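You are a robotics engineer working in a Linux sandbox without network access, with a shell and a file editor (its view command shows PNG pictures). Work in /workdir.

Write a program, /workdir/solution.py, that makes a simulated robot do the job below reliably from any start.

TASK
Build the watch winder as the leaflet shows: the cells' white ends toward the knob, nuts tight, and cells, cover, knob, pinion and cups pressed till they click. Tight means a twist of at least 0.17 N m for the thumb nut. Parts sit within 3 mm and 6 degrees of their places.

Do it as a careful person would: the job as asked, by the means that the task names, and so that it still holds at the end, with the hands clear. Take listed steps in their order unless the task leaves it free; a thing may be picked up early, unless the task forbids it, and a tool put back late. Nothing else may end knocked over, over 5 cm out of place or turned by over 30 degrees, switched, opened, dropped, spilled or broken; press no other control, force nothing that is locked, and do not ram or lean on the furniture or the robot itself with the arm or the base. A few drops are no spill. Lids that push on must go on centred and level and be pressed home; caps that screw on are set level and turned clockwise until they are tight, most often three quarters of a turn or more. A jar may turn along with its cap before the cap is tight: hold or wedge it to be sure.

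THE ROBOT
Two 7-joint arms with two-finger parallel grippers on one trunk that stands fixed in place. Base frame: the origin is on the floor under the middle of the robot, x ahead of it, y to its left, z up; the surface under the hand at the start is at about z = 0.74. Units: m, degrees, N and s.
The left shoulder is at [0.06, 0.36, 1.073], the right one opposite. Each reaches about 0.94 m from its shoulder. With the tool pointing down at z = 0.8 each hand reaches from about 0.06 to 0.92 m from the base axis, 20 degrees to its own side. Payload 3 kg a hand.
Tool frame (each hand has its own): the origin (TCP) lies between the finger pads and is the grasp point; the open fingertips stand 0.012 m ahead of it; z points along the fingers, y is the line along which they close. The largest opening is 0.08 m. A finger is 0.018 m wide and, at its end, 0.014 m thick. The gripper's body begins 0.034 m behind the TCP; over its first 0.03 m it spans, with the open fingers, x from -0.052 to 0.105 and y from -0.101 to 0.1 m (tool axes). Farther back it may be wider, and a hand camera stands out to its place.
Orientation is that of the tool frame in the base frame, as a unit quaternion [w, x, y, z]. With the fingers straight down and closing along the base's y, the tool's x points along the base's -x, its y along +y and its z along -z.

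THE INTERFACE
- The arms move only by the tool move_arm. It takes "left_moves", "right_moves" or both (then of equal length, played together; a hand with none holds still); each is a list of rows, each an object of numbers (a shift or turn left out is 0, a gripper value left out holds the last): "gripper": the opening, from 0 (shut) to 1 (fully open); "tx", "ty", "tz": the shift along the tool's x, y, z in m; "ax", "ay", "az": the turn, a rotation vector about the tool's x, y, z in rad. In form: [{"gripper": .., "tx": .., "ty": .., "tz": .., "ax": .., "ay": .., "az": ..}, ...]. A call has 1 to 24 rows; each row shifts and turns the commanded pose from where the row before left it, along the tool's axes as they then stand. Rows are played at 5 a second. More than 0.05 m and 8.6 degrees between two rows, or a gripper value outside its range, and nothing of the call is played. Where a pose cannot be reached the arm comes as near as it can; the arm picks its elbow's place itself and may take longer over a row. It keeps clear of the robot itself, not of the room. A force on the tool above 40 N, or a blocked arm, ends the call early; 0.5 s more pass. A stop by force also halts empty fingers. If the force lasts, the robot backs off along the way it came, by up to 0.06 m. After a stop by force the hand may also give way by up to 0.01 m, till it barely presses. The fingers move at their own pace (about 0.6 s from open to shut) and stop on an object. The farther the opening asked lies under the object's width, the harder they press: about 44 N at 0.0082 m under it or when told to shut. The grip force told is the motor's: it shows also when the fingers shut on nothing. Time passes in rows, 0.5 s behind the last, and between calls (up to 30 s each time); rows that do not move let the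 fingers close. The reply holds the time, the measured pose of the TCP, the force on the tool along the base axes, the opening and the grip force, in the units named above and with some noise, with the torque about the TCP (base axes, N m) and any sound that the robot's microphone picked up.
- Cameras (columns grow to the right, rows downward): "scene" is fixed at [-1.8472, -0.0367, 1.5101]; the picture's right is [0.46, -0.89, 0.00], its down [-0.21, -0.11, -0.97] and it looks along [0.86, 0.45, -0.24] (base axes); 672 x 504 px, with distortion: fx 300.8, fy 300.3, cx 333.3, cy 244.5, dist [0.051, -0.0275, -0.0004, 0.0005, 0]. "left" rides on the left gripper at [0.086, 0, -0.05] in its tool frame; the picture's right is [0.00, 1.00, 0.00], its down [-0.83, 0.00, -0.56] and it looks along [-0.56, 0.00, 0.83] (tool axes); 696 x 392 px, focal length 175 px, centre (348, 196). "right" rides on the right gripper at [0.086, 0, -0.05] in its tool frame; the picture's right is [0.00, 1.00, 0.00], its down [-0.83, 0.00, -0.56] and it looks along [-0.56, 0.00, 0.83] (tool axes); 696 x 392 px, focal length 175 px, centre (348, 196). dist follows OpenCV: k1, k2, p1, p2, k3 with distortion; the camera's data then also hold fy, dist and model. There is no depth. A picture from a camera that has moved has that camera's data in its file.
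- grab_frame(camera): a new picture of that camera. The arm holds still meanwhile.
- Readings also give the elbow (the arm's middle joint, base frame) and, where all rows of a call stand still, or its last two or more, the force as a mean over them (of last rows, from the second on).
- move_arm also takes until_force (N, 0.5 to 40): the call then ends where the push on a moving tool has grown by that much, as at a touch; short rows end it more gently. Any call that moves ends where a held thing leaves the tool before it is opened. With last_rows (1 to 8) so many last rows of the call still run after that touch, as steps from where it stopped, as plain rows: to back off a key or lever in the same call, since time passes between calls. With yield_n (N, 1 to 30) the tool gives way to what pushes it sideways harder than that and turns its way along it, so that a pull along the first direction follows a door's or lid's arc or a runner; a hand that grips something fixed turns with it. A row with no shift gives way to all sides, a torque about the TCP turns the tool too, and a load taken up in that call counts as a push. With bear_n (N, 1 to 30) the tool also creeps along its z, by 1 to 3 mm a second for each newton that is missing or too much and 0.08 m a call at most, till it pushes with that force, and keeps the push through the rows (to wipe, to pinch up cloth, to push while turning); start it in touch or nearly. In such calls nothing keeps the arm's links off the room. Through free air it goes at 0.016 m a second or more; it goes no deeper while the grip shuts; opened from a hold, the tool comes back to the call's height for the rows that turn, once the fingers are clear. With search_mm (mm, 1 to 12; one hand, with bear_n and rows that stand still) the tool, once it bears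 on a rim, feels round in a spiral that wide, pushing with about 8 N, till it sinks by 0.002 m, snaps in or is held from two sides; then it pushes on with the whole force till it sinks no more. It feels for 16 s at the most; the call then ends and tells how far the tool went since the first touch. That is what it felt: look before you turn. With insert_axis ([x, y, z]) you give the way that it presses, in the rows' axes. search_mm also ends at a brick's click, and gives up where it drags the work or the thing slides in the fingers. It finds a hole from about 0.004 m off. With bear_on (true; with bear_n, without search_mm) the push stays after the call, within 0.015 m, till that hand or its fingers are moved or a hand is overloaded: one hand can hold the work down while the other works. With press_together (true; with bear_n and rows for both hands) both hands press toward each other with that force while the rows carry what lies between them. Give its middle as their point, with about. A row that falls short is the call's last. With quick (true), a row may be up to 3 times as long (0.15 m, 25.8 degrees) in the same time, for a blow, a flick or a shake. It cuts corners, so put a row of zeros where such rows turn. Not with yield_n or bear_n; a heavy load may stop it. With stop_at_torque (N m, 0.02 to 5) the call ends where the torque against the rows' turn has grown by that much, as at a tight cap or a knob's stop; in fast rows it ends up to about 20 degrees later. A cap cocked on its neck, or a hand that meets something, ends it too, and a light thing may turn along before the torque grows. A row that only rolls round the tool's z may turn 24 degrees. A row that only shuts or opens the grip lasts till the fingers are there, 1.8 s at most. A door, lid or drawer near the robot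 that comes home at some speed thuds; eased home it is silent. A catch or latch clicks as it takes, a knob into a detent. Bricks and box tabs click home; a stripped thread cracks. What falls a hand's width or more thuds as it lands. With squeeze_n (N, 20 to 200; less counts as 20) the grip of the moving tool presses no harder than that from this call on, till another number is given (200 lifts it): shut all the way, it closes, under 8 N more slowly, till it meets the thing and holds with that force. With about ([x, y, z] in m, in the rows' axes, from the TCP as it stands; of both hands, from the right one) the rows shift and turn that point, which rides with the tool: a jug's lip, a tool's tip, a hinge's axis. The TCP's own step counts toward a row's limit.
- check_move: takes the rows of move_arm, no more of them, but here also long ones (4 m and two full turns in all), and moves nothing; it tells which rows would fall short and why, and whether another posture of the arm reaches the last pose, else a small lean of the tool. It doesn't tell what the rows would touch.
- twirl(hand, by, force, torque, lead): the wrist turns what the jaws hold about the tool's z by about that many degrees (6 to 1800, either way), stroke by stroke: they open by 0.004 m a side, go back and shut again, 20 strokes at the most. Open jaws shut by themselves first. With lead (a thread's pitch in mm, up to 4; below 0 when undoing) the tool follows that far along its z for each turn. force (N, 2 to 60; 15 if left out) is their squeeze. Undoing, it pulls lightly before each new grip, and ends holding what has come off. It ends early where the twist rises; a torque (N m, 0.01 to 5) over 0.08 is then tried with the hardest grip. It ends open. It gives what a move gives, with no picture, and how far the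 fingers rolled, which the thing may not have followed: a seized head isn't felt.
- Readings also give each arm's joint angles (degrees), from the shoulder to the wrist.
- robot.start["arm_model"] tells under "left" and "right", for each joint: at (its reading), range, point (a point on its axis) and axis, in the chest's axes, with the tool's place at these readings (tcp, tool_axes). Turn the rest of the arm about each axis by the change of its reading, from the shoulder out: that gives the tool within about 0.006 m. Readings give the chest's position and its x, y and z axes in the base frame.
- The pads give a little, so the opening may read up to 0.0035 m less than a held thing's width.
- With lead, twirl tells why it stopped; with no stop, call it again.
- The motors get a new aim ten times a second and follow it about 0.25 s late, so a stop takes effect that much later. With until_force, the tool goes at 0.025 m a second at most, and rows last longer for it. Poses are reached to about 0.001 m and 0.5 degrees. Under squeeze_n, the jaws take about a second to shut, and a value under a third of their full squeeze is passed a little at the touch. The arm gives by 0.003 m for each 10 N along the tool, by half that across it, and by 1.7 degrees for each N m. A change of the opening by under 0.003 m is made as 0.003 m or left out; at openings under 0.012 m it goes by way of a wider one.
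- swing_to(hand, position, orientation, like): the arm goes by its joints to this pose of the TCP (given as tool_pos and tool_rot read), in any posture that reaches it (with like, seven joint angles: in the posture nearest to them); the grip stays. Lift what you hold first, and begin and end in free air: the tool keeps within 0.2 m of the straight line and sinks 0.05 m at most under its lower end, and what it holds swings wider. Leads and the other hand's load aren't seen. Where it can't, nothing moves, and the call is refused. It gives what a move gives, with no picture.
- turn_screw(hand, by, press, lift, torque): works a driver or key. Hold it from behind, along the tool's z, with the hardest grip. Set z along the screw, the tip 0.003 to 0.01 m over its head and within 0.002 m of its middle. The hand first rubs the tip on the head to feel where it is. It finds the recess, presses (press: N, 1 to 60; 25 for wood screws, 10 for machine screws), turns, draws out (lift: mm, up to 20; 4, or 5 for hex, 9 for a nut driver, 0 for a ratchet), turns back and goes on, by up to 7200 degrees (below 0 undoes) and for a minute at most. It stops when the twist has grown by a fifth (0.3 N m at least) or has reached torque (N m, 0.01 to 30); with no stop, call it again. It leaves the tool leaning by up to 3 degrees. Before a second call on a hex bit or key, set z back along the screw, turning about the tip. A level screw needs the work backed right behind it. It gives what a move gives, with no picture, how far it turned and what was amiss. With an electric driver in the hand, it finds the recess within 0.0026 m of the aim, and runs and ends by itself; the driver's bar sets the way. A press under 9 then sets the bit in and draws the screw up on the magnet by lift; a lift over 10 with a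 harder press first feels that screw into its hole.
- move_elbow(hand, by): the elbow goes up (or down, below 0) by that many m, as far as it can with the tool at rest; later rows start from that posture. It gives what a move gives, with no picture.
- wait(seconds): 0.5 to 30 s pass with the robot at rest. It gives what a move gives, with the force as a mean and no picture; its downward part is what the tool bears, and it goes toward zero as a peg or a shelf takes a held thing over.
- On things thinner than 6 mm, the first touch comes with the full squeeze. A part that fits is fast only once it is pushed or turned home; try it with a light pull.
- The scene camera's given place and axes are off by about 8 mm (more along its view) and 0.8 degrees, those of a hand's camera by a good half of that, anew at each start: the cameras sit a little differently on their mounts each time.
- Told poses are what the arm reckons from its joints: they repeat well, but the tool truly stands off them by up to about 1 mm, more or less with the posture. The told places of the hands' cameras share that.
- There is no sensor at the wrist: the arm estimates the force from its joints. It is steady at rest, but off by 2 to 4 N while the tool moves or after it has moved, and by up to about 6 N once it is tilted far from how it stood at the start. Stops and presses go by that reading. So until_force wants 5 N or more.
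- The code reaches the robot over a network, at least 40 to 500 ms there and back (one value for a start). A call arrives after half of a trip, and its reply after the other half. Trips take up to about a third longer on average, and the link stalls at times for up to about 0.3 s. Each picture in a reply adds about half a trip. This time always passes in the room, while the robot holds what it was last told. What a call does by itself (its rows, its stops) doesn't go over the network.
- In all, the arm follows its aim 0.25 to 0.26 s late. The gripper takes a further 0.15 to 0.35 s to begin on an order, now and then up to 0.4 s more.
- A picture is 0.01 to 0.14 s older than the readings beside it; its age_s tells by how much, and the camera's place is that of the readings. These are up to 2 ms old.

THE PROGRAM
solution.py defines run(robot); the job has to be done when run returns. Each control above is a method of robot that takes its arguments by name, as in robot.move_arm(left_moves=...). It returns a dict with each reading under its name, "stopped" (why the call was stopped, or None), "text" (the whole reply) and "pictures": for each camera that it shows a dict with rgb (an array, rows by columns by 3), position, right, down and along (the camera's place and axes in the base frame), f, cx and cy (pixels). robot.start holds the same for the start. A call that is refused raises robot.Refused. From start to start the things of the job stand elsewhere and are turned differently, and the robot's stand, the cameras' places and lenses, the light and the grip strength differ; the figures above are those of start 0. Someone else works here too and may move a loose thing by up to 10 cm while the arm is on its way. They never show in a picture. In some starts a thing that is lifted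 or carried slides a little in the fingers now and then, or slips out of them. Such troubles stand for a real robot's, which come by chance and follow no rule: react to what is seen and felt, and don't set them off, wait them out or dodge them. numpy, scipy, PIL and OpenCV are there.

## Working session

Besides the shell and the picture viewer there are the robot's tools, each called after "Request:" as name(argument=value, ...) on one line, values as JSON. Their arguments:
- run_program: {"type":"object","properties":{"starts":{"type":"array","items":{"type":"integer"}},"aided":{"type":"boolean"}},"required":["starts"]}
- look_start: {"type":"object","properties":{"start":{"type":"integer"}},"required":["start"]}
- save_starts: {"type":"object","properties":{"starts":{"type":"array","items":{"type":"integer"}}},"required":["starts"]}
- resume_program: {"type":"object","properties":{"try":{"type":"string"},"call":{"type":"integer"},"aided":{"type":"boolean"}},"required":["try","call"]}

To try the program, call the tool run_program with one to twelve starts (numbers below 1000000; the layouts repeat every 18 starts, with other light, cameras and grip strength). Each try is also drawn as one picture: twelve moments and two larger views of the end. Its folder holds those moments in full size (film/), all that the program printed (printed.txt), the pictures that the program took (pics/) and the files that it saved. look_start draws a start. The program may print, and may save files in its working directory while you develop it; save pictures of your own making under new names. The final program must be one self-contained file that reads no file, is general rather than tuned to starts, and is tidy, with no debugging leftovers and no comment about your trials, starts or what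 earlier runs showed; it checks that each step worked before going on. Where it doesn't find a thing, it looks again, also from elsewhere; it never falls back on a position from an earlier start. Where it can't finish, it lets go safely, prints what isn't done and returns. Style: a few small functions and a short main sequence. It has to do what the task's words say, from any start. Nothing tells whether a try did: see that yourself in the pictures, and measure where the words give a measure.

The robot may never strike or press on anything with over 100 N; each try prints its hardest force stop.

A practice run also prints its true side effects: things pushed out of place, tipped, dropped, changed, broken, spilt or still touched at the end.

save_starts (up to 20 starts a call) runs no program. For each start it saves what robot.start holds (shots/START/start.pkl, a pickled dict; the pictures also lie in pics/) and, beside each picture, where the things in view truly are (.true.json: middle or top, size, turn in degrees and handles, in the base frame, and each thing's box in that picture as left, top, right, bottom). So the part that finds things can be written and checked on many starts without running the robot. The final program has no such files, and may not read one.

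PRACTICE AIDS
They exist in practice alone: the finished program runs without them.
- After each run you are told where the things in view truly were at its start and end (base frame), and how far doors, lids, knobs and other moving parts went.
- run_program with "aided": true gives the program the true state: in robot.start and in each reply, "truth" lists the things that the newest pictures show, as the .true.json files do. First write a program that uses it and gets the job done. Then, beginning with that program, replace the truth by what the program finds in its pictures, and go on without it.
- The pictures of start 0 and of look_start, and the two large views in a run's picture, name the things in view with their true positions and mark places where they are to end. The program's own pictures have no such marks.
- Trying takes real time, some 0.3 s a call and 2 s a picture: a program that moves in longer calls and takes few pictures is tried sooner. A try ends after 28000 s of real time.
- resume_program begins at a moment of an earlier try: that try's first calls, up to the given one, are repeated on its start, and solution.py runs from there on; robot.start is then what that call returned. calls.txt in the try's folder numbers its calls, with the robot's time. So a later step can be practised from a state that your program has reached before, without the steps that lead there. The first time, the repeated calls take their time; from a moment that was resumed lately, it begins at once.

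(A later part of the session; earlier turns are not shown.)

```bash
cd /workdir; cat src/a_geometry.py src/b_parts.py
```

```text
"""Builds the watch winder in the order of its leaflet, guided by the hand cameras, force and sound."""
import itertools
from dataclasses import dataclass
from functools import lru_cache

import cv2
import numpy as np
from scipy.ndimage import gaussian_filter1d, median_filter
from scipy.spatial import cKDTree
from scipy.spatial.transform import Rotation
from scipy.stats import siegelslopes

MM = 0.001
TABLE = 0.74
DOWN = np.diag([-1.0, 1.0, -1.0])


class Trouble(Exception):
    """A step did not work."""


# ---------------------------------------------------------------- poses and solids

def pose(position=(0, 0, 0), yaw=0.0, turn=None):
    """A 4 x 4 pose from a position and a yaw in degrees, or a rotation matrix."""
    result = np.eye(4)
    result[:3, :3] = Rotation.from_euler("z", yaw, degrees=True).as_matrix() if turn is None else turn
    result[:3, 3] = position
    return result


def carry(frame, points):
    return np.asarray(points) @ frame[:3, :3].T + frame[:3, 3]


def yaw_of(frame):
    return np.degrees(np.arctan2(frame[1, 0] - frame[0, 1], frame[0, 0] + frame[1, 1]))


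def raised(frame, height):
    return pose((0, 0, height)) @ frame


def at_height(frame, height):
    return raised(frame, height - frame[2, 3])


def apart(first, second):
    """The level distance between two poses."""
    return np.linalg.norm((first - second)[:2, 3])


def wrap(angle, period=360):
    return (angle + period / 2) % period - period / 2


def unit(vectors):
    return vectors / np.maximum(np.linalg.norm(vectors, axis=-1, keepdims=True), 1e-12)


class Solid:
    """A convex solid between two rings of corners (mm), with points along its edges.

    `edges` says which of them a camera can make out: l(ow ring), h(igh ring), s(ides).
    """

    def __init__(self, low, high, edges="lhs"):
        low, high = np.array(low, float) * MM, np.array(high, float) * MM
        self.corners = np.vstack([low, high])
        along = np.roll(low, -1, 0) - low
        top = unit(np.cross(along[0], along[1]))
        sides = unit(np.cross(along, high - low))
        self.normals = np.vstack([sides, -top, top])
        self.offsets = (self.normals * np.vstack([low, low[0], high[0]])).sum(1)
        rows = []
        for i in range(len(low)):
            lines = {"l": (low[i - 1], low[i], -top, True), "h": (high[i - 1], high[i], top, True),
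                     "s": (low[i], high[i], sides[i], len(low) < 8)}
            for start, end, face, sharp in (lines[key] for key in edges):
                count = int(np.clip(np.linalg.norm(end - start) / (2 * MM), 1, 60))
                rows += [[*(start + (end - start) * (k + 0.5) / count), *unit(end - start), *sides[i - 1], *face, sharp]
                         for k in range(count)]
        self.edges = np.array(rows).reshape(-1, 13)
        lines = zip([*low, *high, *low], [*np.roll(low, 1, 0), *np.roll(high, 1, 0), *high])
        self.cloud = np.vstack([np.linspace(a, b, int(np.linalg.norm(b - a) / (10 * MM)) + 1, False) for a, b in lines])

    def moved(self, frame, edges="lhs"):
        return Solid(*np.split(carry(frame, self.corners) / MM, 2), edges)

    def holds(self, points, margin):
        return (points @ self.normals.T < self.offsets + margin).all(-1)

    def hides(self, points, eye, margin):
        """Whether the lines from the points to the eye pass through the solid."""
        gap = self.offsets + margin - points @ self.normals.T
        rate = (eye - points) @ self.normals.T
        reach = gap / np.where(abs(rate) < 1e-12, 1e-12, rate)
        enter = np.where(rate < 0, reach, 0).max(1)
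        leave = np.where(rate >= 0, reach, 1).min(1)
        return enter < leave


def box(length, width, z0, z1, x=0, y=0, edges="lhs"):
    ring = [(x + a * length / 2, y + b * width / 2) for a, b in ((1, -1), (1, 1), (-1, 1), (-1, -1))]
    return Solid([(*c, z0) for c in ring], [(*c, z1) for c in ring], edges)


def circle(diameter):
    angles = np.linspace(0, 2 * np.pi, 40 if diameter > 20 else 24, endpoint=False)
    return np.stack([np.cos(angles), np.sin(angles)], 1) * diameter / 2


def disc(diameter, z0, z1, x=0, y=0, edges="lhs"):
    ring = circle(diameter) + (x, y)
    return Solid([(*c, z0) for c in ring], [(*c, z1) for c in ring], edges)


def mark(diameter, z, x=0, y=0):
    """The rim of a hole or dial in a top face."""
    return disc(diameter, z - 0.01, z, x, y, "h")


def bore(diameter):
    """The rim of a hole in the underside."""
    return disc(diameter, 0, 0.01, edges="l")


def rod(diameter, x0, x1):
    """A cylinder that lies along x."""
    ring = circle(diameter) + (0, diameter / 2)
    return Solid([(x0, *c) for c in ring], [(x1, *c) for c in ring])


# ---------------------------------------------------------------- the things of the job

@dataclass(eq=False)
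class Kind:
    """A shape, its colours from above, the turn after which it repeats (0: round) and the TCP's height in a grasp."""

    name: str
    solids: list
    patches: list = ()
    period: int = 0
    grip: float = 0
    shiny: bool = False
    tilt: float = 0

    def __post_init__(self):
        self.upright, self.postures = self, [self]
        self.edges = np.vstack([solid.edges for solid in self.solids])
        self.corners = np.vstack([solid.corners for solid in self.solids])
        self.cloud = np.vstack([solid.cloud for solid in self.solids])
        self.size = np.linalg.norm(self.corners, axis=1).max()
        self.height = self.corners[:, 2].max()
        self.stress = np.float32([1, 1, 0.1 if self.shiny else 0.5])
        self.middle = (self.corners.min(0) + self.corners.max(0)) / 2
        self.round = bool(self.patches) and len(self.patches[0][1].corners) > 8 and self.tilt % 180 == 0

    def width(self, axis):
        """The width that fingers meet when they close along the axis."""
        return np.ptp(np.vstack([s.corners for s in self.solids if s.corners[:, 2].max() > (self.grip - 12) * MM]) @ axis)


@dataclass(eq=False)
class Thing:
    kind: Kind
    pose: np.ndarray
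    halo: float = -0.15 * MM  # how far beyond its faces it counts as hiding others

    @property
    def place(self):
        return self.pose[:3, 3]

    def hides(self, points, eye):
        inverse = np.linalg.inv(self.pose)
        points, eye = carry(inverse, points), carry(inverse, eye)
        hidden = np.zeros(len(points), bool)
        if (np.linalg.norm(np.cross(unit(eye - points), eye), axis=1) < self.kind.size).any():
            for solid in self.kind.solids:
                hidden |= solid.hides(points, eye, self.halo)
        return hidden

    def touches(self, other, margin):
        if np.linalg.norm(self.place - other.place) > self.kind.size + other.kind.size + margin:
            return False
        for outer, inner in ((self, other), (other, self)):
            points = carry(np.linalg.inv(outer.pose) @ inner.pose, inner.kind.cloud)
            points = points[np.linalg.norm(points, axis=1) < outer.kind.size + margin]
            if len(points) and any(solid.holds(points, margin).any() for solid in outer.kind.solids):
                return True
        return False


@lru_cache
def hand_shape(opening):
    """The gripper in the tool's frame, at an opening in whole mm."""
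    solids = [HOUSING.solids[0]]
    for side in (1, -1):
        rings = [[(x * wide, side * opening / 2 + (side + y) * thick / 2, z) for x, y in ((1, -1), (1, 1), (-1, 1), (-1, -1))]
                 for wide, thick, z in ((13, 30, -34), (10, 15, 13))]
        solids.append(Solid(*rings, edges=""))
    return Kind("hand", solids)


def add_toppled(kind, *tilts, yaw=0, period=360):
    """Adds the ways in which a kind lies after tipping about x, each with its origin under its widest part."""
    for tilt in tilts:
        turn = pose(turn=Rotation.from_euler("zx", (yaw, tilt), degrees=True).as_matrix())
        waist = carry(turn, (0, 0, min(kind.solids[0].corners[-1, 2] - 2 * MM, 14.5 * MM)))
        turn[:3, 3] = 0, -waist[1], -carry(turn, kind.corners)[:, 2].min()
        lying = Kind(kind.name, [solid.moved(turn) for solid in kind.solids], [(colour, solid.moved(turn)) for colour, solid in kind.patches],
                     kind.period if tilt == 180 else period, max(15, (waist[2] + turn[2, 3]) / MM), kind.shiny, tilt)
        lying.upright = kind
        kind.postures.append(lying)


def mirrored(make):
    return [make(side) for side in (1, -1)]


# Colours beside the table's, as logarithms: red over green, green over blue, lightness.
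DARK, BLACK, STEEL, CREAM = (0.15, 0.1, -0.9), (0.1, 0.1, -1.2), (0.14, 0.11, 0.15), (0.17, 0.18, 0.3)
GOLD, BROWN, WOOD, WINE = (0.35, 0.82, -0.15), (0.48, 0.34, -0.53), (0.4, 0.48, -0.1), (0.68, 0.04, -0.86)
RED, GREEN, BLUE = (0.95, 0.27, -0.3), (-0.38, 0.4, -0.36), (0.0, -0.15, -0.25)

CAMERA_PROFILE = (-53, -100), (-53, -46), (-43, -33), (72, -33), (104, -55), (107, -100)
HOUSING = Kind("gripper and camera", [box(70, 210, -100, -33, edges=""),
                                      Solid(*[[(x, y, z) for x, z in CAMERA_PROFILE] for y in (-27, 27)], edges="")])
BASE = Kind("base", [box(223.9, 110, 3.7, 21.7),
                     *mirrored(lambda s: disc(6, 22, 70, 98 * s, 20, "")),
                     *mirrored(lambda s: disc(14, 22, 36, 52 * s, 20, "")),
                     *mirrored(lambda s: disc(6, 36, 58, 52 * s, 20, "")),
                     *mirrored(lambda s: disc(6, 22, 45, 17.5 * s, 20, "")),
                     *mirrored(lambda s: box(4, 21, 22, 36, 57 * s, -38, "")),
                     box(6, 21, 22, 36, 0, -38, ""), box(110, 21, 22, 24, 0, -38, ""), disc(6, 22, 32, 86, -38, "")],
            [(DARK, box(224, 110, 0, 22)), ((0.1, 0.1, -0.2), box(116, 21, 0, 22, 0, -38))], 360, 24)
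SHOULDERS = mirrored(lambda s: mark(14, 36, 52 * s, 20))
FITTINGS = Kind("fittings of the base", [*SHOULDERS, box(21, 25, 21.6, 21.7, 0, 20, "h"), box(118, 21, 22, 24, 0, -38, "h"),
                                         *mirrored(lambda s: box(4, 21, 22, 36, 57 * s, -38, "h"))])
BASE_IN_DETAIL = Kind("base", [*BASE.solids, *SHOULDERS, *mirrored(lambda s: mark(5, 70, 98 * s, 20)),
                               *mirrored(lambda s: mark(6, 58, 52 * s, 20))])
CELL = Kind("cell", [rod(13.7, -24.5, 12.5), rod(13.7, 12.5, 24.3)],
            [(GREEN, box(49, 14, 0, 8)), (CREAM, box(12, 14, 0, 8, 18.5))], 360, 13)
COVER = Kind("cover", [box(124.8, 28.3, 0, 20.3)], [(BROWN, box(125, 28, 0, 20))], 180, 20)
KNOB = Kind("knob", [disc(24, 0, 14, edges="lh"), disc(21.5, 14, 16, edges="h"), bore(7)], [(STEEL, disc(23, 0, 16))], 0, 18, shiny=True)
MOTOR = Kind("motor", [box(20, 24, 0, 21.5, edges=""), box(20, 24, 21.5, 25, edges="h"), disc(3, 25, 38, edges="")],
             [(STEEL, box(20, 24, 0, 25)), (RED, box(20, 24, 21.5, 25))], 180, 30)
PINION = Kind("pinion", [disc(16.4, 0, 8), disc(12, 8, 14, edges="hs"), mark(3, 14), bore(3)], [(RED, disc(16, 0, 10))], 0, 13.5)
SMALL_GEAR = Kind("small gear", [disc(20, 0, 5), disc(12, 5, 13, edges="hs"), mark(4, 13), bore(4)],
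                  [(CREAM, disc(18, 0, 9)), ((0.15, 0.15, -0.2), mark(4, 13))], 0, 18)
LARGE_GEAR = Kind("large gear", [disc(48.6, 0, 5), disc(15.3, 5, 23, edges="s"), disc(9.6, 23, 32, edges="hs")],
                  [(GOLD, disc(48, 0, 5))], 0, 22)
SPACER = Kind("spacer", [disc(16, 0, 29), mark(7.7, 29), bore(7.7)], [(STEEL, disc(16, 0, 29)), (BLACK, mark(7.7, 29))], 0, 27)
BRIDGE = Kind("bridge", [box(215.8, 31.7, 0, 6), box(60.4, 18.4, 5.99, 6, edges="h"),
                         *mirrored(lambda s: mark(7.4, 6, 98 * s)), *mirrored(lambda s: mark(17.7, 6, 52 * s))],
              [(GOLD, box(216, 32, 0, 20)), (BROWN, box(60, 18, 0, 6))], 180, 13)
NUT = Kind("thumb nut", [disc(23.8, 4, 13), disc(12, 0, 4, edges="l"), mark(6.2, 13), bore(6.2)],
           [(GOLD, disc(24, 0, 13)), (DARK, mark(6, 13))], 0, 14)
CUP = Kind("cup", [disc(57.8, 2, 27), mark(53, 27)], [(WINE, disc(58, 0, 20))], 0, 24)
WATCH = [disc(51.7, 0, 23, edges="ls"), disc(46, 23, 25, edges="h"), disc(38, 26, 37, edges="h"), mark(34.4, 37)]
GOLD_WATCH = Kind("gold watch", WATCH, [((0.2, 0.35, 0.05), disc(50, 0, 33)), (CREAM, disc(33, 0, 33))], 360, 30)
SILVER_WATCH = Kind("silver watch", WATCH, [((0.17, 0.18, 0), disc(50, 0, 35)), (BLUE, disc(33, 0, 35))], 360, 30)
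CELL_REST = Kind("cell rest", [box(132, 28, 0, 7.8), box(128, 26, 7.8, 15, edges="")], [(WOOD, box(132, 28, 0, 8))], 180)
BRIDGE_REST = Kind("bridge rest", [box(162, 50, 0, 5), *mirrored(lambda s: box(14, 58, 0, 14, 72 * s))])
LEAFLET = Kind("leaflet", [Solid([(193, -218, 0), (193, 218, 0), (0, 218, 0), (0, -218, 0)],
                                 [(97, -218, 265), (97, 218, 265), (96, 218, 265), (96, -218, 265)])])
WATCHES = (GOLD_WATCH, SILVER_WATCH)
for part, tilts in ((KNOB, (90, 180)), (MOTOR, (90,)), (PINION, (103, 180, 90)), (SMALL_GEAR, (112, 180)), (LARGE_GEAR, (123,)),
                    (NUT, (90, 180)), (CUP, (90, 180))):
    add_toppled(part, *tilts)
add_toppled(SPACER, 90, period=180)
add_toppled(MOTOR, 90, yaw=90)
PARTS = [BRIDGE, COVER, CUP, LARGE_GEAR, GOLD_WATCH, SILVER_WATCH, CELL, MOTOR, NUT, PINION, SPACER, SMALL_GEAR, KNOB]


@dataclass(eq=False)
class Seat:
    """A part's place on the base (mm) and, as heights over that place, where its guide begins and where it first bears."""

    kind: Kind
    place: tuple
    guide: float
    stop: float = 0
    click: float = 0  # where a fingertip presses it till it clicks

    def on(self, base):
        return base @ pose(np.array(self.place) * MM)


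SEATS = [*mirrored(lambda s: Seat(CELL, (29 * s, -38, 25), 10, 5.5, 14)),
         Seat(KNOB, (86, -38, 22), 10, 1.3, 16), Seat(COVER, (0, -38, 22), 15, 1.3, 21),
         Seat(MOTOR, (0, 20, 8), 14), Seat(PINION, (0, 20, 35), 11, 1.3, 14),
         *mirrored(lambda s: Seat(SMALL_GEAR, (17.5 * s, 20, 36), 9.5)),
         *mirrored(lambda s: Seat(LARGE_GEAR, (52 * s, 20, 36), 22.5)),
         *mirrored(lambda s: Seat(SPACER, (98 * s, 20, 22), 47.5)),
         Seat(BRIDGE, (0, 20, 51), 19),
         *mirrored(lambda s: Seat(NUT, (98 * s, 20, 57), 13, 6)),
         *mirrored(lambda s: Seat(CUP, (52 * s, 20, 59), 9, 1.3, 12)),
         Seat(GOLD_WATCH, (-52, 20, 71), 15), Seat(SILVER_WATCH, (52, 20, 71), 15)]
```

```bash
cd /workdir; cat src/c_edges.py src/c_search.py
```

```text
# ---------------------------------------------------------------- measuring by edges

class View:
    """A picture of a hand camera, with the hand as it stood."""

    def __init__(self, picture, arm):
        axes = np.stack([picture[key] for key in ("right", "down", "along")], 1)
        self.told = pose(picture["position"], turn=Rotation.from_matrix(axes).as_matrix())
        self.lens = np.array([[picture["f"], 0, picture["cx"] - 0.5], [0, picture["f"], picture["cy"] - 0.5], [0, 0, 1]])
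        self.image = picture["rgb"]
        self.arm, self.tool = arm, arm.tool
        self.hand = Thing(hand_shape(round(arm.opening / MM)), arm.tool)

    @property
    def camera(self):
        return self.told @ self.arm.mount

    def project(self, points):
        local = carry(np.linalg.inv(self.camera), points) @ self.lens.T
        return local[..., :2] / np.maximum(local[..., 2:], 1e-6)

    def frames(self, pixels, margin=4):
        return ((pixels > margin) & (pixels < np.array(self.image.shape[1::-1]) - 1 - margin)).all(-1)


def sample(image, pixels):
    pixels = np.clip(pixels, -9, 9999).astype(np.float32)
    return np.float32(cv2.remap(image, pixels[..., 0], pixels[..., 1], cv2.INTER_LINEAR, borderMode=cv2.BORDER_REPLICATE))


def outline(thing, view, blockers):
    """The edge points of a thing that the view shows, their pixels and the edges' normals there."""
    eye = view.camera[:3, 3]
    edges = thing.kind.edges
    sight = carry(np.linalg.inv(thing.pose), eye) - edges[:, :3]
    first, second = (sight * edges[:, 6:9]).sum(1) > 0, (sight * edges[:, 9:12]).sum(1) > 0
    edges = edges[(first ^ second) | (first & second & (edges[:, 12] > 0))]
    points, along = carry(thing.pose, edges[:, :3]), edges[:, 3:6] @ thing.pose[:3, :3].T
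    seen = view.frames(view.project(points))
    for other in {thing, view.hand, *blockers}:
        seen[seen] = ~other.hides(points[seen], eye)
    pixels = view.project(points[seen])
    normals = unit(view.project(points[seen] + along[seen] * 1e-4) - pixels) @ np.array([[0, -1], [1, 0]])
    return points[seen], pixels, normals


def edge_offsets(view, pixels, normals, reach):
    """How far along each normal the picture's nearest strong edge lies, and how clear it is."""
    steps = np.arange(-reach - 1, reach + 1.01, 0.25)
    lines = pixels[:, None] + normals[:, None] * steps[:, None]
    profile = sum(sample(view.image, lines + side * normals[:, None, ::-1] * (1, -1)) for side in (-0.8, 0, 0.8)) / 3
    slope = cv2.GaussianBlur(np.linalg.norm(profile[:, 6:] - profile[:, :-6], axis=2), (7, 1), 1.5)
    before, here, after, steps = slope[:, :-2], slope[:, 1:-1], slope[:, 2:], steps[4:-4]
    peaks = here * (here >= before) * (here > after)
    best = np.arange(len(pixels)), (peaks * np.exp(-0.5 * (steps / reach) ** 2)).argmax(1)
    shift = (before - after)[best] / np.minimum(2 * (before - 2 * here + after)[best], -1e-6)
    return steps[best[1]] + 0.25 * np.clip(shift, -1, 1), np.clip((peaks[best] - 5) / 20, 0, 1)


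def twist(step):
    return pose(step[:3], turn=Rotation.from_rotvec(step[3:]).as_matrix())


def edge_equations(thing, view, blockers, reach):
    """Per edge point: its offset, its clarity and how a twist of the thing or the camera moves it."""
    points, pixels, normals = outline(thing, view, blockers)
    if len(points) == 0:
        return np.zeros((0, 14))
    local = carry(np.linalg.inv(view.camera), points)
    lean = (normals * local[:, :2]).sum(1) / local[:, 2]
    by_camera = np.column_stack([normals, -lean]) * view.lens[0, 0] / local[:, 2:]
    by_thing = by_camera @ view.camera[:3, :3].T @ thing.pose[:3, :3]
    own = carry(np.linalg.inv(thing.pose), points)
    return np.column_stack([*edge_offsets(view, pixels, normals, reach), by_thing, np.cross(own, by_thing),
                            -by_camera, -np.cross(local, by_camera)])


def refine(things, views, play, blockers=(), reaches=(3, 2, 1.5), mount_play=(0, 0, 0, 0, 0, 0)):
    """Fits the things' poses, and on request the camera's mount, to the edges in the views.

    The plays are the expected errors in mm and degrees. Returns the share of edges that agree.
    """
    scale = np.tile(np.repeat([MM, np.pi / 180], 3), len(things) + 1) * np.concatenate([play] * len(things) + [mount_play])
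    moved, agreement = np.zeros(len(scale)), 0.0
    for reach in reaches:
        blocks = [np.vstack([edge_equations(thing, view, blockers, reach) for view in views]) for thing in things]
        offsets, clarity = np.vstack(blocks)[:, :2].T
        if len(offsets) < 10:
            return 0.0
        rows = np.vstack([np.hstack([np.kron(np.eye(len(things))[i], block[:, 2:8]), block[:, 8:]])
                          for i, block in enumerate(blocks)]) * scale
        step = np.zeros(len(scale))
        for width in reach * np.array([0.6, 0.4, 0.3, 0.25, 0.25, 0.25]):
            weights = clarity / (1 + ((rows @ step - offsets) / width) ** 2)
            step = np.linalg.solve(rows.T @ (rows * weights[:, None]) + np.eye(len(scale)), rows.T @ (weights * offsets) - moved)
        moved += step
        *shifts, mount_shift = (step * scale).reshape(-1, 6)
        for thing, shift in zip(things, shifts):
            thing.pose = thing.pose @ twist(shift)
        views[0].arm.mount = views[0].arm.mount @ twist(mount_shift)
        agreement = np.mean(clarity * (abs(rows @ step - offsets) < 0.8))
    return agreement


def evidence(thing, views, blockers):
    """How many more of a thing's edge points the views bear out than chance would."""
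    offsets, clarity = np.vstack([edge_equations(thing, view, blockers, 1.5) for view in views])[:, :2].T
    return (clarity * (abs(offsets) < 0.8) - 0.33).sum()


def measure(thing, views, blockers=(), reaches=(4, 2, 1.5)):
    """Fits the place of a thing that stands level at a known height; a long one could slip along its edges, so from several starts."""
    start, best, result = thing.pose, -1e6, 0.0
    for offset in [(0, 0)] + [(7, 0), (-7, 0), (0, 6), (0, -6), (14, 0), (-14, 0)] * (not thing.kind.round):
        trial = Thing(thing.kind, start @ pose(np.array([*offset, 0]) * MM))
        agreement = refine([trial], views, (3, 3, 0, 0, 0, 0 if thing.kind.round else 4), blockers, reaches)
        rating = evidence(trial, views, blockers)
        if rating > best + 0.2 * abs(best) + 8:
            thing.pose, best, result = trial.pose, rating, agreement
        if result > 0.85:
            break
    return result


# ---------------------------------------------------------------- finding by colour

class Chart:
    """Views laid over each other as if seen from straight above, in colours relative to the table's."""

    def __init__(self, views, table=None, screens=(), low=(0.24, -0.72), high=(1.2, 0.64)):
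        self.low, self.high = np.array(low), np.array(high)
        self.layers = {view: weighted_colours(view, table, screens) for view in views}

    def colours(self, height, grid):
        plane = np.array([[grid, 0, self.low[0]], [0, grid, self.low[1]], [0, 0, TABLE + height], [0, 0, 1]])
        total = sum(cv2.warpPerspective(layer, view.lens @ np.linalg.inv(view.camera)[:3] @ plane,
                                        np.int32((self.high - self.low) / grid), flags=cv2.INTER_LINEAR | cv2.WARP_INVERSE_MAP)
                    for view, layer in self.layers.items())
        return total[..., :3] / (total[..., 3:] + 1e-12), total[..., 3] > 0

    def table(self, grid=3 * MM):
        """The outline of the table top, and the leaflet: it stands where the bare top ends nearest."""
        colours, seen = self.colours(0, grid)
        bare = cv2.morphologyEx(np.uint8(seen & (np.linalg.norm(colours[..., :2], axis=2) < 0.14)), cv2.MORPH_OPEN, np.ones((5, 5)))
        rim = max(cv2.findContours(bare, cv2.RETR_EXTERNAL, cv2.CHAIN_APPROX_NONE)[0], key=cv2.contourArea)[:, 0]
        bulky = cv2.morphologyEx(1 - bare, cv2.MORPH_OPEN, np.ones((55, 55)))
        bulky[:, :int((0.55 - self.low[0]) / grid)] = 0
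        across = np.arange(rim[:, 1].min() + 20, rim[:, 1].max() - 20)
        ends = np.column_stack([(bare * (bulky.cumsum(1) == 0)).cumsum(1).argmax(1)[across], across]) * grid + self.low
        rows = int(0.42 / grid)
        foot = ends[np.convolve(ends[:, 0], np.ones(rows), "valid").argmin():][:rows]
        slope, offset = siegelslopes(foot[:, 0], foot[:, 1])
        middle = foot[:, 1].mean()
        leaflet = Thing(LEAFLET, pose((offset + slope * middle, middle, TABLE), -np.degrees(np.arctan(slope))))
        corners = cv2.boxPoints(cv2.minAreaRect(rim)) * grid + self.low
        return Solid(*[np.insert(corners, 2, z, 1) / MM for z in (0, 2)], edges=""), leaflet

    def matches(self, kind, claimed, count):
        """The best places for a kind on the table outside the claimed things, as scores and things."""
        grid = 1.5 * MM if kind.round else np.clip(kind.size / 20, 3 * MM, 5 * MM)
        height = kind.middle[2] if kind.tilt else kind.patches[0][1].corners[-1, 2]
        colours = self.colours(height, grid)[0] * kind.stress
        planes, energy = cv2.split(colours), (colours ** 2).sum(2)
        best, turn = np.zeros((2, *energy.shape), np.float32)
        for yaw in np.arange(0, 1 if kind.round else kind.period, np.degrees(2 * grid / kind.size)):
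            paint, mask = template(kind, yaw, grid)
            paint = paint * kind.stress
            overlap = sum(cv2.filter2D(plane, -1, paint[..., c]) for c, plane in enumerate(planes))
            score = 2 * overlap / ((paint ** 2).sum() + cv2.filter2D(energy, -1, mask))
            turn[score > best], best = yaw, np.maximum(best, score)
        for _ in range(count):
            for thing in claimed:
                hull = cv2.convexHull(np.int32((carry(thing.pose, thing.kind.corners)[:, :2] - self.low) / grid))
                cv2.polylines(cv2.fillConvexPoly(best, hull, 0), [hull], True, 0, int(np.ptp(kind.corners[:, 1]) * 0.8 / grid))
            row, column = np.unravel_index(best.argmax(), best.shape)
            place = *(self.low + grid * np.array([column, row])), TABLE + max(0, height - kind.height)
            claimed = [Thing(kind, pose(place, turn[row, column]))]
            yield best[row, column], claimed[0]

    def nearest(self, thing):
        """The views of one camera that show a thing best."""
        views = sorted(self.layers, key=lambda view: np.linalg.norm(view.camera[:3, 3] - thing.place)
                       - view.frames(view.project(thing.place), 20))
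        return [view for view in views[:4 if len(views) < 5 else 2] if view.arm is views[0].arm]

    def find(self, kind, claimed, count, least=0.25):
        """Up to so many things of a kind that match by their colours and by their edges."""
        rated = [(score * measure(thing, self.nearest(thing), reaches=(5, 3, 2, 1.5)), thing)
                 for score, thing in list(self.matches(kind, claimed, count + 4))]
        return [thing for rating, thing in sorted(rated, key=lambda pair: -pair[0])[:count] if rating > least]

    def guesses(self, kind, claimed, count):
        """Fits of a kind in each of its postures at the likeliest places, as ratings and things, the best first."""
        rated = []
        for posture in kind.postures:
            middle, rock = pose(posture.middle * (1, 1, 0)), 2 * (kind is BRIDGE)
            for _, spot in list(self.matches(posture, claimed, count)):
                for height, yaw in itertools.product({TABLE, spot.place[2]}, range(0, posture.period if posture.tilt % 180 else 1, 20)):
                    trial = Thing(posture, at_height(spot.pose, height) @ middle @ pose(yaw=yaw) @ np.linalg.inv(middle))
                    views = self.nearest(trial)
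                    if kind in (BRIDGE, COVER):
                        measure(trial, views, claimed, (16, 12, 8, 5, 3))
                    refine([trial], views, (4, 4, rock, rock, rock, 0 if posture.round else 10), claimed, (8, 5, 3, 2, 1.5))
                    if not any(trial.touches(other, -3 * MM) for other in claimed):
                        rated.append((evidence(trial, views, claimed), trial))
        return sorted(rated, key=lambda pair: -pair[0])


def weighted_colours(view, table, screens):
    """A view's colours times their weights, and the weights: highest straight under the camera."""
    eye = view.camera[:3, 3]
    pixels = np.indices(view.image.shape[:2])[::-1].transpose(1, 2, 0)
    rays = unit(np.insert(pixels, 2, 1, 2) @ (view.camera[:3, :3] @ np.linalg.inv(view.lens)).T)
    weight = np.float32(np.clip(-rays[..., 2], 0, 1) ** 10 / (eye[2] - TABLE) ** 2)
    if table:
        weight *= table.holds(eye + rays * (TABLE - eye[2]) / np.minimum(rays[..., 2:], -0.01), -12 * MM)
    for thing in (view.hand, *screens):
        for solid in thing.kind.solids:
            points = carry(thing.pose, solid.cloud)
            points = points[(points - eye) @ view.camera[:3, 2] > 0.01]
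            if len(points):
                hull = cv2.convexHull(np.int32(view.project(points).round()))
                cv2.polylines(cv2.fillConvexPoly(weight, hull, 0), [hull], True, 0, 4)
    spots = view.project(list(itertools.product(np.arange(0.5, 0.85, 0.01), np.arange(-0.55, 0.5, 0.01), [TABLE])))
    spots = spots[np.argsort(-sample(weight, spots[None])[0] * view.frames(spots))[:1200]]
    colours = np.log(np.float32(view.image) + 8)
    colours -= np.median(sample(colours, spots[None])[0], 0)
    return np.dstack([colours @ np.float32([[1, 0, 1 / 3], [-1, 1, 1 / 3], [0, -1, 1 / 3]]) * weight[..., None], weight])


def template(kind, yaw, grid):
    """A kind's colours from above, and a mask of it with a narrow rim."""
    half = int(kind.size / grid) + 5
    paint = np.zeros((8 * half + 4, 8 * half + 4, 4), np.float32)
    for colour, solid in kind.patches:
        corners = carry(pose(yaw=yaw), solid.corners)[:, :2] / grid * 4 + 4 * half + 1.5
        cv2.fillConvexPoly(paint, cv2.convexHull(np.int32(corners * 16)), (*colour, 1), shift=4)
    paint = cv2.resize(paint, None, fx=0.25, fy=0.25, interpolation=cv2.INTER_AREA)
    return paint[..., :3], np.float32(cv2.distanceTransform(np.uint8(paint[..., 3] < 0.5), cv2.DIST_L2, 3) <= 4)


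def turn_to_front(base, views):
    """Turns the base end for end if its fittings are seen that way round."""
    nearest = sorted(views, key=lambda view: np.linalg.norm(view.camera[:3, 3] - base.place))[:3]
    base.pose = max((base.pose, base.pose @ pose(yaw=180)), key=lambda place: measure(Thing(FITTINGS, place), nearest, reaches=(1.5,)))


def turn_to_crown(watch, views):
    """Sets a watch's x toward its crown: the hands tell roughly where that is, the hour marks exactly."""
    angles, hands, marks = np.radians(np.arange(360)), 0, 0
    spokes = np.stack([np.cos(angles), np.sin(angles), 0 * angles], 1)
    for view in views:
        grey = sample(view.image, view.project(carry(watch.pose, np.arange(3, 16)[:, None, None] * MM * spokes + (0, 0, 37 * MM)))).sum(2)
        contrast = abs(grey - median_filter(grey, (1, 91), mode="wrap"))
        hands += np.roll(contrast[:10].mean(0), -33) + np.roll(contrast[:6].mean(0), -148)
        marks += contrast[10:].mean(0) @ np.exp(12j * angles)
    rough = gaussian_filter1d(hands, 4, mode="wrap").argmax()
    watch.pose = watch.pose @ pose(yaw=rough + wrap(np.angle(marks, deg=True) / 12 - rough, 30))
```

```bash
cd /workdir; cat src/d_arm.py src/e_bench.py
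```

```text
# ---------------------------------------------------------------- the arms

def hand_pose(position, yaw, lean=(0, 0, 0)):
    """The tool pointing down at a yaw, then leaned by a rotation vector in degrees."""
    return pose(position, turn=Rotation.from_rotvec(lean, degrees=True).as_matrix() @ pose(yaw=yaw)[:3, :3] @ DOWN)


def lean_of(tool):
    axis = np.cross([0, 0, -1], tool[:3, 2])
    return unit(axis) * np.degrees(np.arctan2(np.linalg.norm(axis), -tool[2, 2]))


class Arm:
    """An arm with its gripper, its camera and the grasp in which it holds something."""

    def __init__(self, robot, name, side):
        self.robot, self.name, self.side = robot, name, side
        self.shoulder = np.array([0.06, 0.36 * side, 1.073])
        self.parking = hand_pose((0.35, 0.55 * side, 1.05), 0)
        self.mount, self.grasp, self.clicked, self.stuck = np.eye(4), None, False, False
        self.read(robot.start)

    def read(self, reply):
        w, x, y, z = reply[f"{self.name}_tool_rot"]
        self.tool = pose(reply[f"{self.name}_tool_pos"], turn=Rotation.from_quat([x, y, z, w]).as_matrix())
        self.opening, self.text = reply[f"{self.name}_grip_width"], reply.get("text", "")
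        self.askew = abs(reply[f"{self.name}_joint angles"][2]) > 60 or abs(reply[f"{self.name}_joint angles"][4]) > 120
        self.clicked |= "snap" in self.text

    def call(self, control, **arguments):
        """Runs one of the robot's controls; tells whether nothing stopped the arm."""
        try:
            reply = control(**arguments)
        except self.robot.Refused as refusal:
            raise Trouble(f"the robot refused: {refusal}") from refusal
        self.read(reply)
        if self.grasp and ("left the tool" in self.text or self.opening < 3 * MM):
            name, self.grasp = self.grasp.thing.kind.name, None
            raise Trouble(f"the {name} slipped out of the fingers")
        return not reply["stopped"]

    def easy_yaw(self, point):
        """The tool's yaw over a point with the last joint in the middle of its range."""
        return np.degrees(np.arctan2(point[1] - self.shoulder[1], point[0] - self.shoulder[0])) - 45 * self.side

    def wrist_turn(self, tool):
        return wrap(yaw_of(tool[:3, :3] @ DOWN) - self.easy_yaw(tool[:3, 3]))

    def strain(self, tool):
        """How near a pose is to the limits of the wrist's turn and bend, the stretch and the way across the body; 1 is at them."""
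        flange = tool[:3, 3] - 0.2104 * tool[:3, 2] - self.shoulder
        stretch = np.hypot(flange @ tool[:3, 2], np.linalg.norm(np.cross(flange, tool[:3, 2])) - 0.088)
        turn = abs(self.wrist_turn(tool)) + 0.5 * np.linalg.norm(lean_of(tool))
        inward = unit((self.shoulder - tool[:3, 3])[:2]) @ tool[:2, 2]
        return np.maximum([turn / 152, inward / 0.38, abs(stretch - 0.468) / 0.24, -self.side * tool[1, 3] / 0.26], 0)

    def path(self, start, target, step):
        """Poses on the straight way to the target, turning the way that the wrist allows."""
        ends = np.array([[*end[:3, 3], self.wrist_turn(end) + self.easy_yaw(end[:3, 3]), *lean_of(end)] for end in (start, target)])
        change = ends[1] - ends[0]
        count = int(max(np.linalg.norm(change[:3]) / step, (abs(change[3]) + np.linalg.norm(change[4:])) / 8)) + 1
        return [hand_pose(state[:3], state[3], state[4:]) for state in np.linspace(*ends, count + 1)]

    def play(self, rows, **options):
        return self.call(self.robot.move_arm, **{f"{self.name}_moves": rows}, **options)

    def follow(self, stops, step=0.04, opening=None, **options):
        poses, rows = [self.tool], []
        for stop in stops:
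            poses += self.path(poses[-1], stop, step)[1:]
        for before, after in zip(poses, poses[1:]):
            shift = np.linalg.inv(before) @ after
            values = [*shift[:3, 3], *Rotation.from_matrix(shift[:3, :3]).as_rotvec()]
            rows.append(dict(zip(("tx", "ty", "tz", "ax", "ay", "az"), map(float, values))))
        if opening is not None:
            rows[0]["gripper"] = opening / 0.08
        return all(self.play(rows[first:first + 24], **options) for first in range(0, len(rows), 24))

    def move(self, target, step=0.04, **options):
        return self.follow([target], step, **options)

    def is_at(self, target, slack):
        return abs(self.tool - target)[:3, 3].max() < slack and abs(self.tool - target).max() < 0.05

    def go(self, target, step=0.04):
        """A move through free air, which has to arrive."""
        if not (self.is_at(target, 3 * MM) or self.move(target, step) and self.is_at(target, 8 * MM)):
            self.stuck = True
            raise Trouble(f"the {self.name} arm did not get where it was sent")

    def straighten(self):
        """Brings elbow and wrist back to their usual posture, at a place where the tool hardly has to swing for it."""
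        ready, self.stuck = hand_pose(self.shoulder + (0.545, 0, 0), 0), False
        self.move(at_height(self.tool, max(self.tool[2, 3], TABLE + 0.2)))
        self.move(raised(ready, -0.04))
        self.call(self.robot.move_elbow, hand=self.name, by=0.3)
        self.call(self.robot.swing_to, hand=self.name, position=ready[:3, 3].tolist(), orientation=[0, 0, 1, 0], like=[0, 0, 0, 118, 0, 62, 0])

    def settle(self, target):
        """Corrects what the joints leave over at the target."""
        for _ in range(5):
            error = abs(self.tool - target)
            if (error[:3, 3] < (0.25 * MM, 0.25 * MM, 0.7 * MM)).all() and error.max() < 0.003 or not self.move(target):
                break

    def sink(self, *stops):
        """Goes down slowly where something unseen might be met; a touch ends it."""
        self.follow(stops, step=5 * MM, until_force=8)
        if self.tool[2, 3] > stops[-1][2, 3] + 2.5 * MM:
            raise Trouble(f"the {self.name} hand met something on its way down")

    def press(self, goal, force=6):
        """Goes down toward the goal till something bears with the force; returns the height that is left."""
        self.move(raised(goal, -(1 + force * 0.6) * MM), step=2 * MM, until_force=force)
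        return self.tool[2, 3] - goal[2, 3]

    def wiggle(self, goal):
        """Feels round for the way into a hole; returns the height that is left."""
        self.play([{}] * 6, bear_n=8, search_mm=3)
        return self.tool[2, 3] - goal[2, 3]

    def grip(self, opening):
        self.play([{"gripper": opening / 0.08}], squeeze_n=200)

    def lift(self, height=0.03):
        target = raised(self.tool, height)
        if not self.move(target, step=10 * MM):
            self.go(target, step=4 * MM)

    def let_go(self):
        self.grasp = None
        self.grip(min(self.opening + 7 * MM, 0.08))
        self.lift()

    def look(self):
        return View(self.robot.grab_frame(camera=self.name)["pictures"][self.name], self)


# ---------------------------------------------------------------- the bench and the ways over it

TRAVEL = TABLE + 0.15


class Bench:
    """The arms and what is known of the table and the things on it."""

    def __init__(self, robot):
        self.arms = [Arm(robot, "left", 1), Arm(robot, "right", -1)]
        self.table = self.leaflet = self.base = self.last_grasp = None
        self.rests, self.loose, self.done, self.shunned = [], [], [], []
        self.surveys, self.stocked = 0, False

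    def seated(self):
        return [Thing(seat.kind, seat.on(self.base.pose)) for seat in self.done]

    def things(self, but=None):
        return [thing for thing in (self.leaflet, self.base, *self.rests, *self.seated(), *self.loose) if thing and thing is not but]

    def parts(self, kind):
        return [thing for thing in self.loose if thing.kind.upright is kind]

    def missing(self, kind):
        return sum(seat.kind is kind for seat in SEATS[len(self.done):]) - len(self.parts(kind))

    def claimed(self, but=None):
        """The things that leave no room for another one."""
        return [thing for thing in self.things(but) if thing.kind is not BRIDGE_REST]

    def goal(self, grasp, seat):
        """The tool's pose when a grasped part lies in its seat."""
        return seat.on(self.base.pose) @ grasp.offset

    def loads(self):
        return [Thing(arm.grasp.thing.kind, arm.grasp.load.pose, 2 * MM) for arm in self.arms if arm.grasp]

    def chart(self, views, *bounds):
        return Chart(views, self.table, [self.leaflet, *self.loads()], *bounds)

    def allows(self, arm, tool, opening=0.08, but=None, limit=1.0, margin=3 * MM):
        """Whether the arm reaches the pose with its hand clear of the table and of all things but one."""
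        hand = [Thing(kind, tool) for kind in (hand_shape(round(opening / MM)), HOUSING)]
        return (arm.strain(tool).max() < limit and carry(tool, HOUSING.corners)[:, 2].min() > TABLE + 2.5 * MM
                and not any(piece.touches(thing, margin) for piece in hand for thing in self.things(but)))

    def over(self, arm, tool):
        """The pose raised for crossing the table. A load goes low, so that it cannot fall far, and rises near the base."""
        if not arm.grasp:
            return at_height(tool, max(tool[2, 3], TRAVEL))
        points = carry(tool, np.vstack([carry(np.linalg.inv(arm.grasp.offset), arm.grasp.thing.kind.cloud), HOUSING.cloud]))
        top = max(thing.place[2] + thing.kind.height for thing in (self.base, *self.seated()))
        floor = np.interp(np.linalg.norm((points - self.base.place)[:, :2], axis=1) - BASE.size, (0, 0.06), (top + 0.012, TABLE + 0.05))
        return raised(tool, max(0, (floor - points[:, 2]).max()))

    def travel(self, arm, target, opening=None):
        """Takes the hand up, across and down to the target, with the other arm out of the way."""
        for other in self.arms:
            if other is not arm and target is not arm.parking and apart(other.tool, other.parking) > 0.02:
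                self.travel(other, other.parking)
        if arm.stuck or arm.askew and not arm.grasp:
            arm.straighten()
        arm.go(self.over(arm, arm.tool))
        for detour in ([], [pose((0.55 - tool[0, 3], 0, 0)) @ tool for tool in (arm.tool, target)]):
            stops = [at_height(arm.tool, TABLE) if arm.grasp else arm.tool, *detour, target]
            way = [self.over(arm, tool) for start, end in zip(stops, stops[1:]) for tool in arm.path(start, end, 0.04)[1:]]
            if all(self.allows(arm, tool, limit=1.03) for tool in way[:-1]):
                break
        if not arm.follow(way, 0.022 if arm.grasp else 0.048, opening):
            raise Trouble(f"the {arm.name} arm met something on its way")
        arm.go(way[-1])
        arm.go(target)

    def park(self):
        for arm in self.arms:
            self.travel(arm, arm.parking)


# ---------------------------------------------------------------- looking round

def look_from(bench, arm, tools):
    views = []
    for tool in tools:
        if bench.allows(arm, tool, margin=15 * MM):
            bench.travel(arm, tool, opening=0.08)
            views.append(arm.look())
    return views


def sweep(bench, arm, rows):
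    """Views of the arm's half of the table, leaning back for its near edge; each survey takes them from other places."""
    shift = (0, 0.05, -0.04)[bench.surveys % 3]
    return look_from(bench, arm, [hand_pose((x, (y + shift) * arm.side, TABLE + 0.19), 0, (0, 15 * (x < 0.5), 0))
                                  for k, x in enumerate(rows) for y in (0.42, 0.14)[::(-1) ** k]])


def calibrate(bench, arm, marks):
    """Fits the camera's mount to views of large things from several sides."""
    outward = np.append((bench.base.place - arm.shoulder)[:2], 0)
    stretch, outward = min(np.linalg.norm(outward), 0.74), unit(outward)
    yaw, lean = arm.easy_yaw(bench.base.place) + 45 * arm.side, 20 * np.cross((0, 0, 1), outward)
    plans = [[at_height(hand_pose(arm.shoulder + outward * (stretch - back - more), yaw + turn, lean * leaned), TRAVEL)
              for more, turn, leaned in ((0, -90, 0), (0, 0, 0), (0, 90, 0), (0.08, 0, 0), (0.05, 0, 1))]
             for back in np.arange(0, 0.3, 0.02)]
    views = look_from(bench, arm, max(plans, key=lambda tools: sum(bench.allows(arm, tool, margin=15 * MM) for tool in tools)))
    if len(views) < 3:
        raise Trouble(f"the {arm.name} camera gets too few views of the base")
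    for reaches in ((16, 12, 8), (10, 6, 4), (8, 5, 3), (5, 3, 2, 1.5)):
        agreement = refine(marks, views, (5, 5, 0, 0, 0, 3), marks, reaches, mount_play=(5, 5, 5, 1, 1, 1))
    if agreement < 0.4:
        arm.mount = np.eye(4)
        raise Trouble(f"the {arm.name} camera's pictures do not agree")


def locate_base(bench, views):
    """Measures the base anew, and searches the same views for it if it seems to have been moved; returns by how much."""
    trials, blockers = [Thing(BASE_IN_DETAIL, bench.base.pose)], [*bench.seated(), *bench.loose, *bench.loads()]
    ratings = [measure(trials[0], views, blockers, (8, 4, 2, 1.5))]
    if ratings[0] < 0.5:
        for found in bench.chart(views).find(BASE, [bench.leaflet], 1, least=0.08):
            trials.append(Thing(BASE_IN_DETAIL, found.pose @ pose(yaw=180 * (found.pose[:3, 0] @ bench.base.pose[:3, 0] < 0))))
            ratings.append(measure(trials[1], views, bench.loads()) - 0.05)
    if max(ratings) < 0.35:
        raise Trouble("the base is not where it was")
    before, bench.base.pose = bench.base.pose, trials[np.argmax(ratings)].pose
    return apart(before, bench.base.pose)


def guess(bench, views, kind, *bounds):
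    """Ratings and fits of a kind wherever the views show no known thing, the best first."""
    known = bench.claimed() if kind is BRIDGE else bench.things()
    return Chart(views, bench.table, known, *bounds).guesses(kind, known, 3) if views else []


def inspect(bench, thing):
    """Looks at a part closely from three sides and notes how it lies; tells whether it is there."""
    arm = min(bench.arms, key=lambda arm: arm.strain(hand_pose(thing.place, arm.easy_yaw(thing.place))).max())
    inward, views = unit((arm.shoulder - thing.place) * (1, 1, 0)), []
    for turn in (-100, 0, 100):
        tools = [hand_pose(thing.place + inward * back + (0, 0, height), arm.easy_yaw(thing.place) + turn)
                 for height in (0.07, 0.11, 0.16) for back in (0, 0.04, 0.08, 0.12)]
        views += look_from(bench, arm, [tool for tool in tools if bench.allows(arm, tool, margin=15 * MM)][:1])
    bench.loose = [other for other in bench.loose if other is not thing]
    found = [part for rating, part in guess(bench, views, thing.kind.upright, *around(thing, 0.045))[:1] if rating > 0]
    bench.loose += found
    return bool(found)


def around(thing, reach):
    return thing.place[:2] - thing.kind.size - reach, thing.place[:2] + thing.kind.size + reach


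def recover(bench, views, kind):
    """Inspects the likeliest places for a missing part, till one of them holds it."""
    tried = []
    for _, part in guess(bench, views, kind):
        if len(tried) < 3 and all(apart(part.pose, other.pose) > 0.04 for other in tried):
            tried.append(part)
            if inspect(bench, part):
                return


def take_stock(bench, views, kinds):
    """Finds the table, the leaflet, the base, the rests and the parts of the given kinds afresh, large things first."""
    bench.table, bench.leaflet = Chart(views).table()
    chart = bench.chart(views)
    found = chart.find(BASE, [bench.leaflet], 1, least=0.08)
    if not found:
        raise Trouble("the base is not to be seen")
    bench.base, bench.loose = found[0], []
    turn_to_front(bench.base, views)
    bench.rests = chart.find(CELL_REST, [bench.leaflet, bench.base], 1)
    for kind in kinds:
        bench.loose += chart.find(kind, bench.claimed(), bench.missing(kind))
    bench.rests += [Thing(BRIDGE_REST, at_height(bridge.pose, TABLE)) for bridge in bench.parts(BRIDGE)]


def update_stock(bench, views):
    chart = bench.chart(views)
    locate_base(bench, views)
    for thing in bench.loose:
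        track(bench, thing, chart.nearest(thing))
    bench.rests = [rest for rest in bench.rests if rest.kind is BRIDGE_REST] + chart.find(CELL_REST, [bench.leaflet, bench.base], 1)


def survey(bench):
    """Looks over the whole table: the near half first, which tells where the leaflet stands."""
    bench.surveys += 1
    views = [view for arm in bench.arms for view in sweep(bench, arm, (0.4, 0.58))]
    if not bench.stocked:
        bench.table, bench.leaflet = Chart(views).table()
    views += [view for arm in bench.arms[::-1] for view in sweep(bench, arm, (0.71, 0.82))]
    if bench.stocked:
        update_stock(bench, views)
    else:
        take_stock(bench, views, (BRIDGE, CUP, LARGE_GEAR))
        for arm in bench.arms:
            calibrate(bench, arm, [bench.base, *bench.loose])
        take_stock(bench, views, PARTS)
        bench.stocked = True
    for kind in PARTS:
        for _ in range(bench.missing(kind)):
            recover(bench, views, kind)


def track(bench, thing, views):
    """Measures a loose thing anew, and searches round its place if it seems to have been moved."""
    others, trial = [*bench.things(but=thing), *bench.loads()], Thing(thing.kind, thing.pose)
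    agreement = measure(trial, views, others)
    if agreement < 0.5:
        for found in bench.chart(views, *around(thing, 0.125)).find(thing.kind, bench.claimed(but=thing), 1):
            if measure(found, views, others) > agreement + 0.1:
                trial, agreement = found, 1
    if agreement > 0.3:
        thing.pose = pose(trial.place, yaw_of(thing.pose)) if thing.kind.round else trial.pose


def update_around(bench, view, place):
    for thing in bench.loose:
        if np.linalg.norm(thing.place - place) < 0.14 and view.frames(view.project(thing.place), 10):
            track(bench, thing, [view])
```

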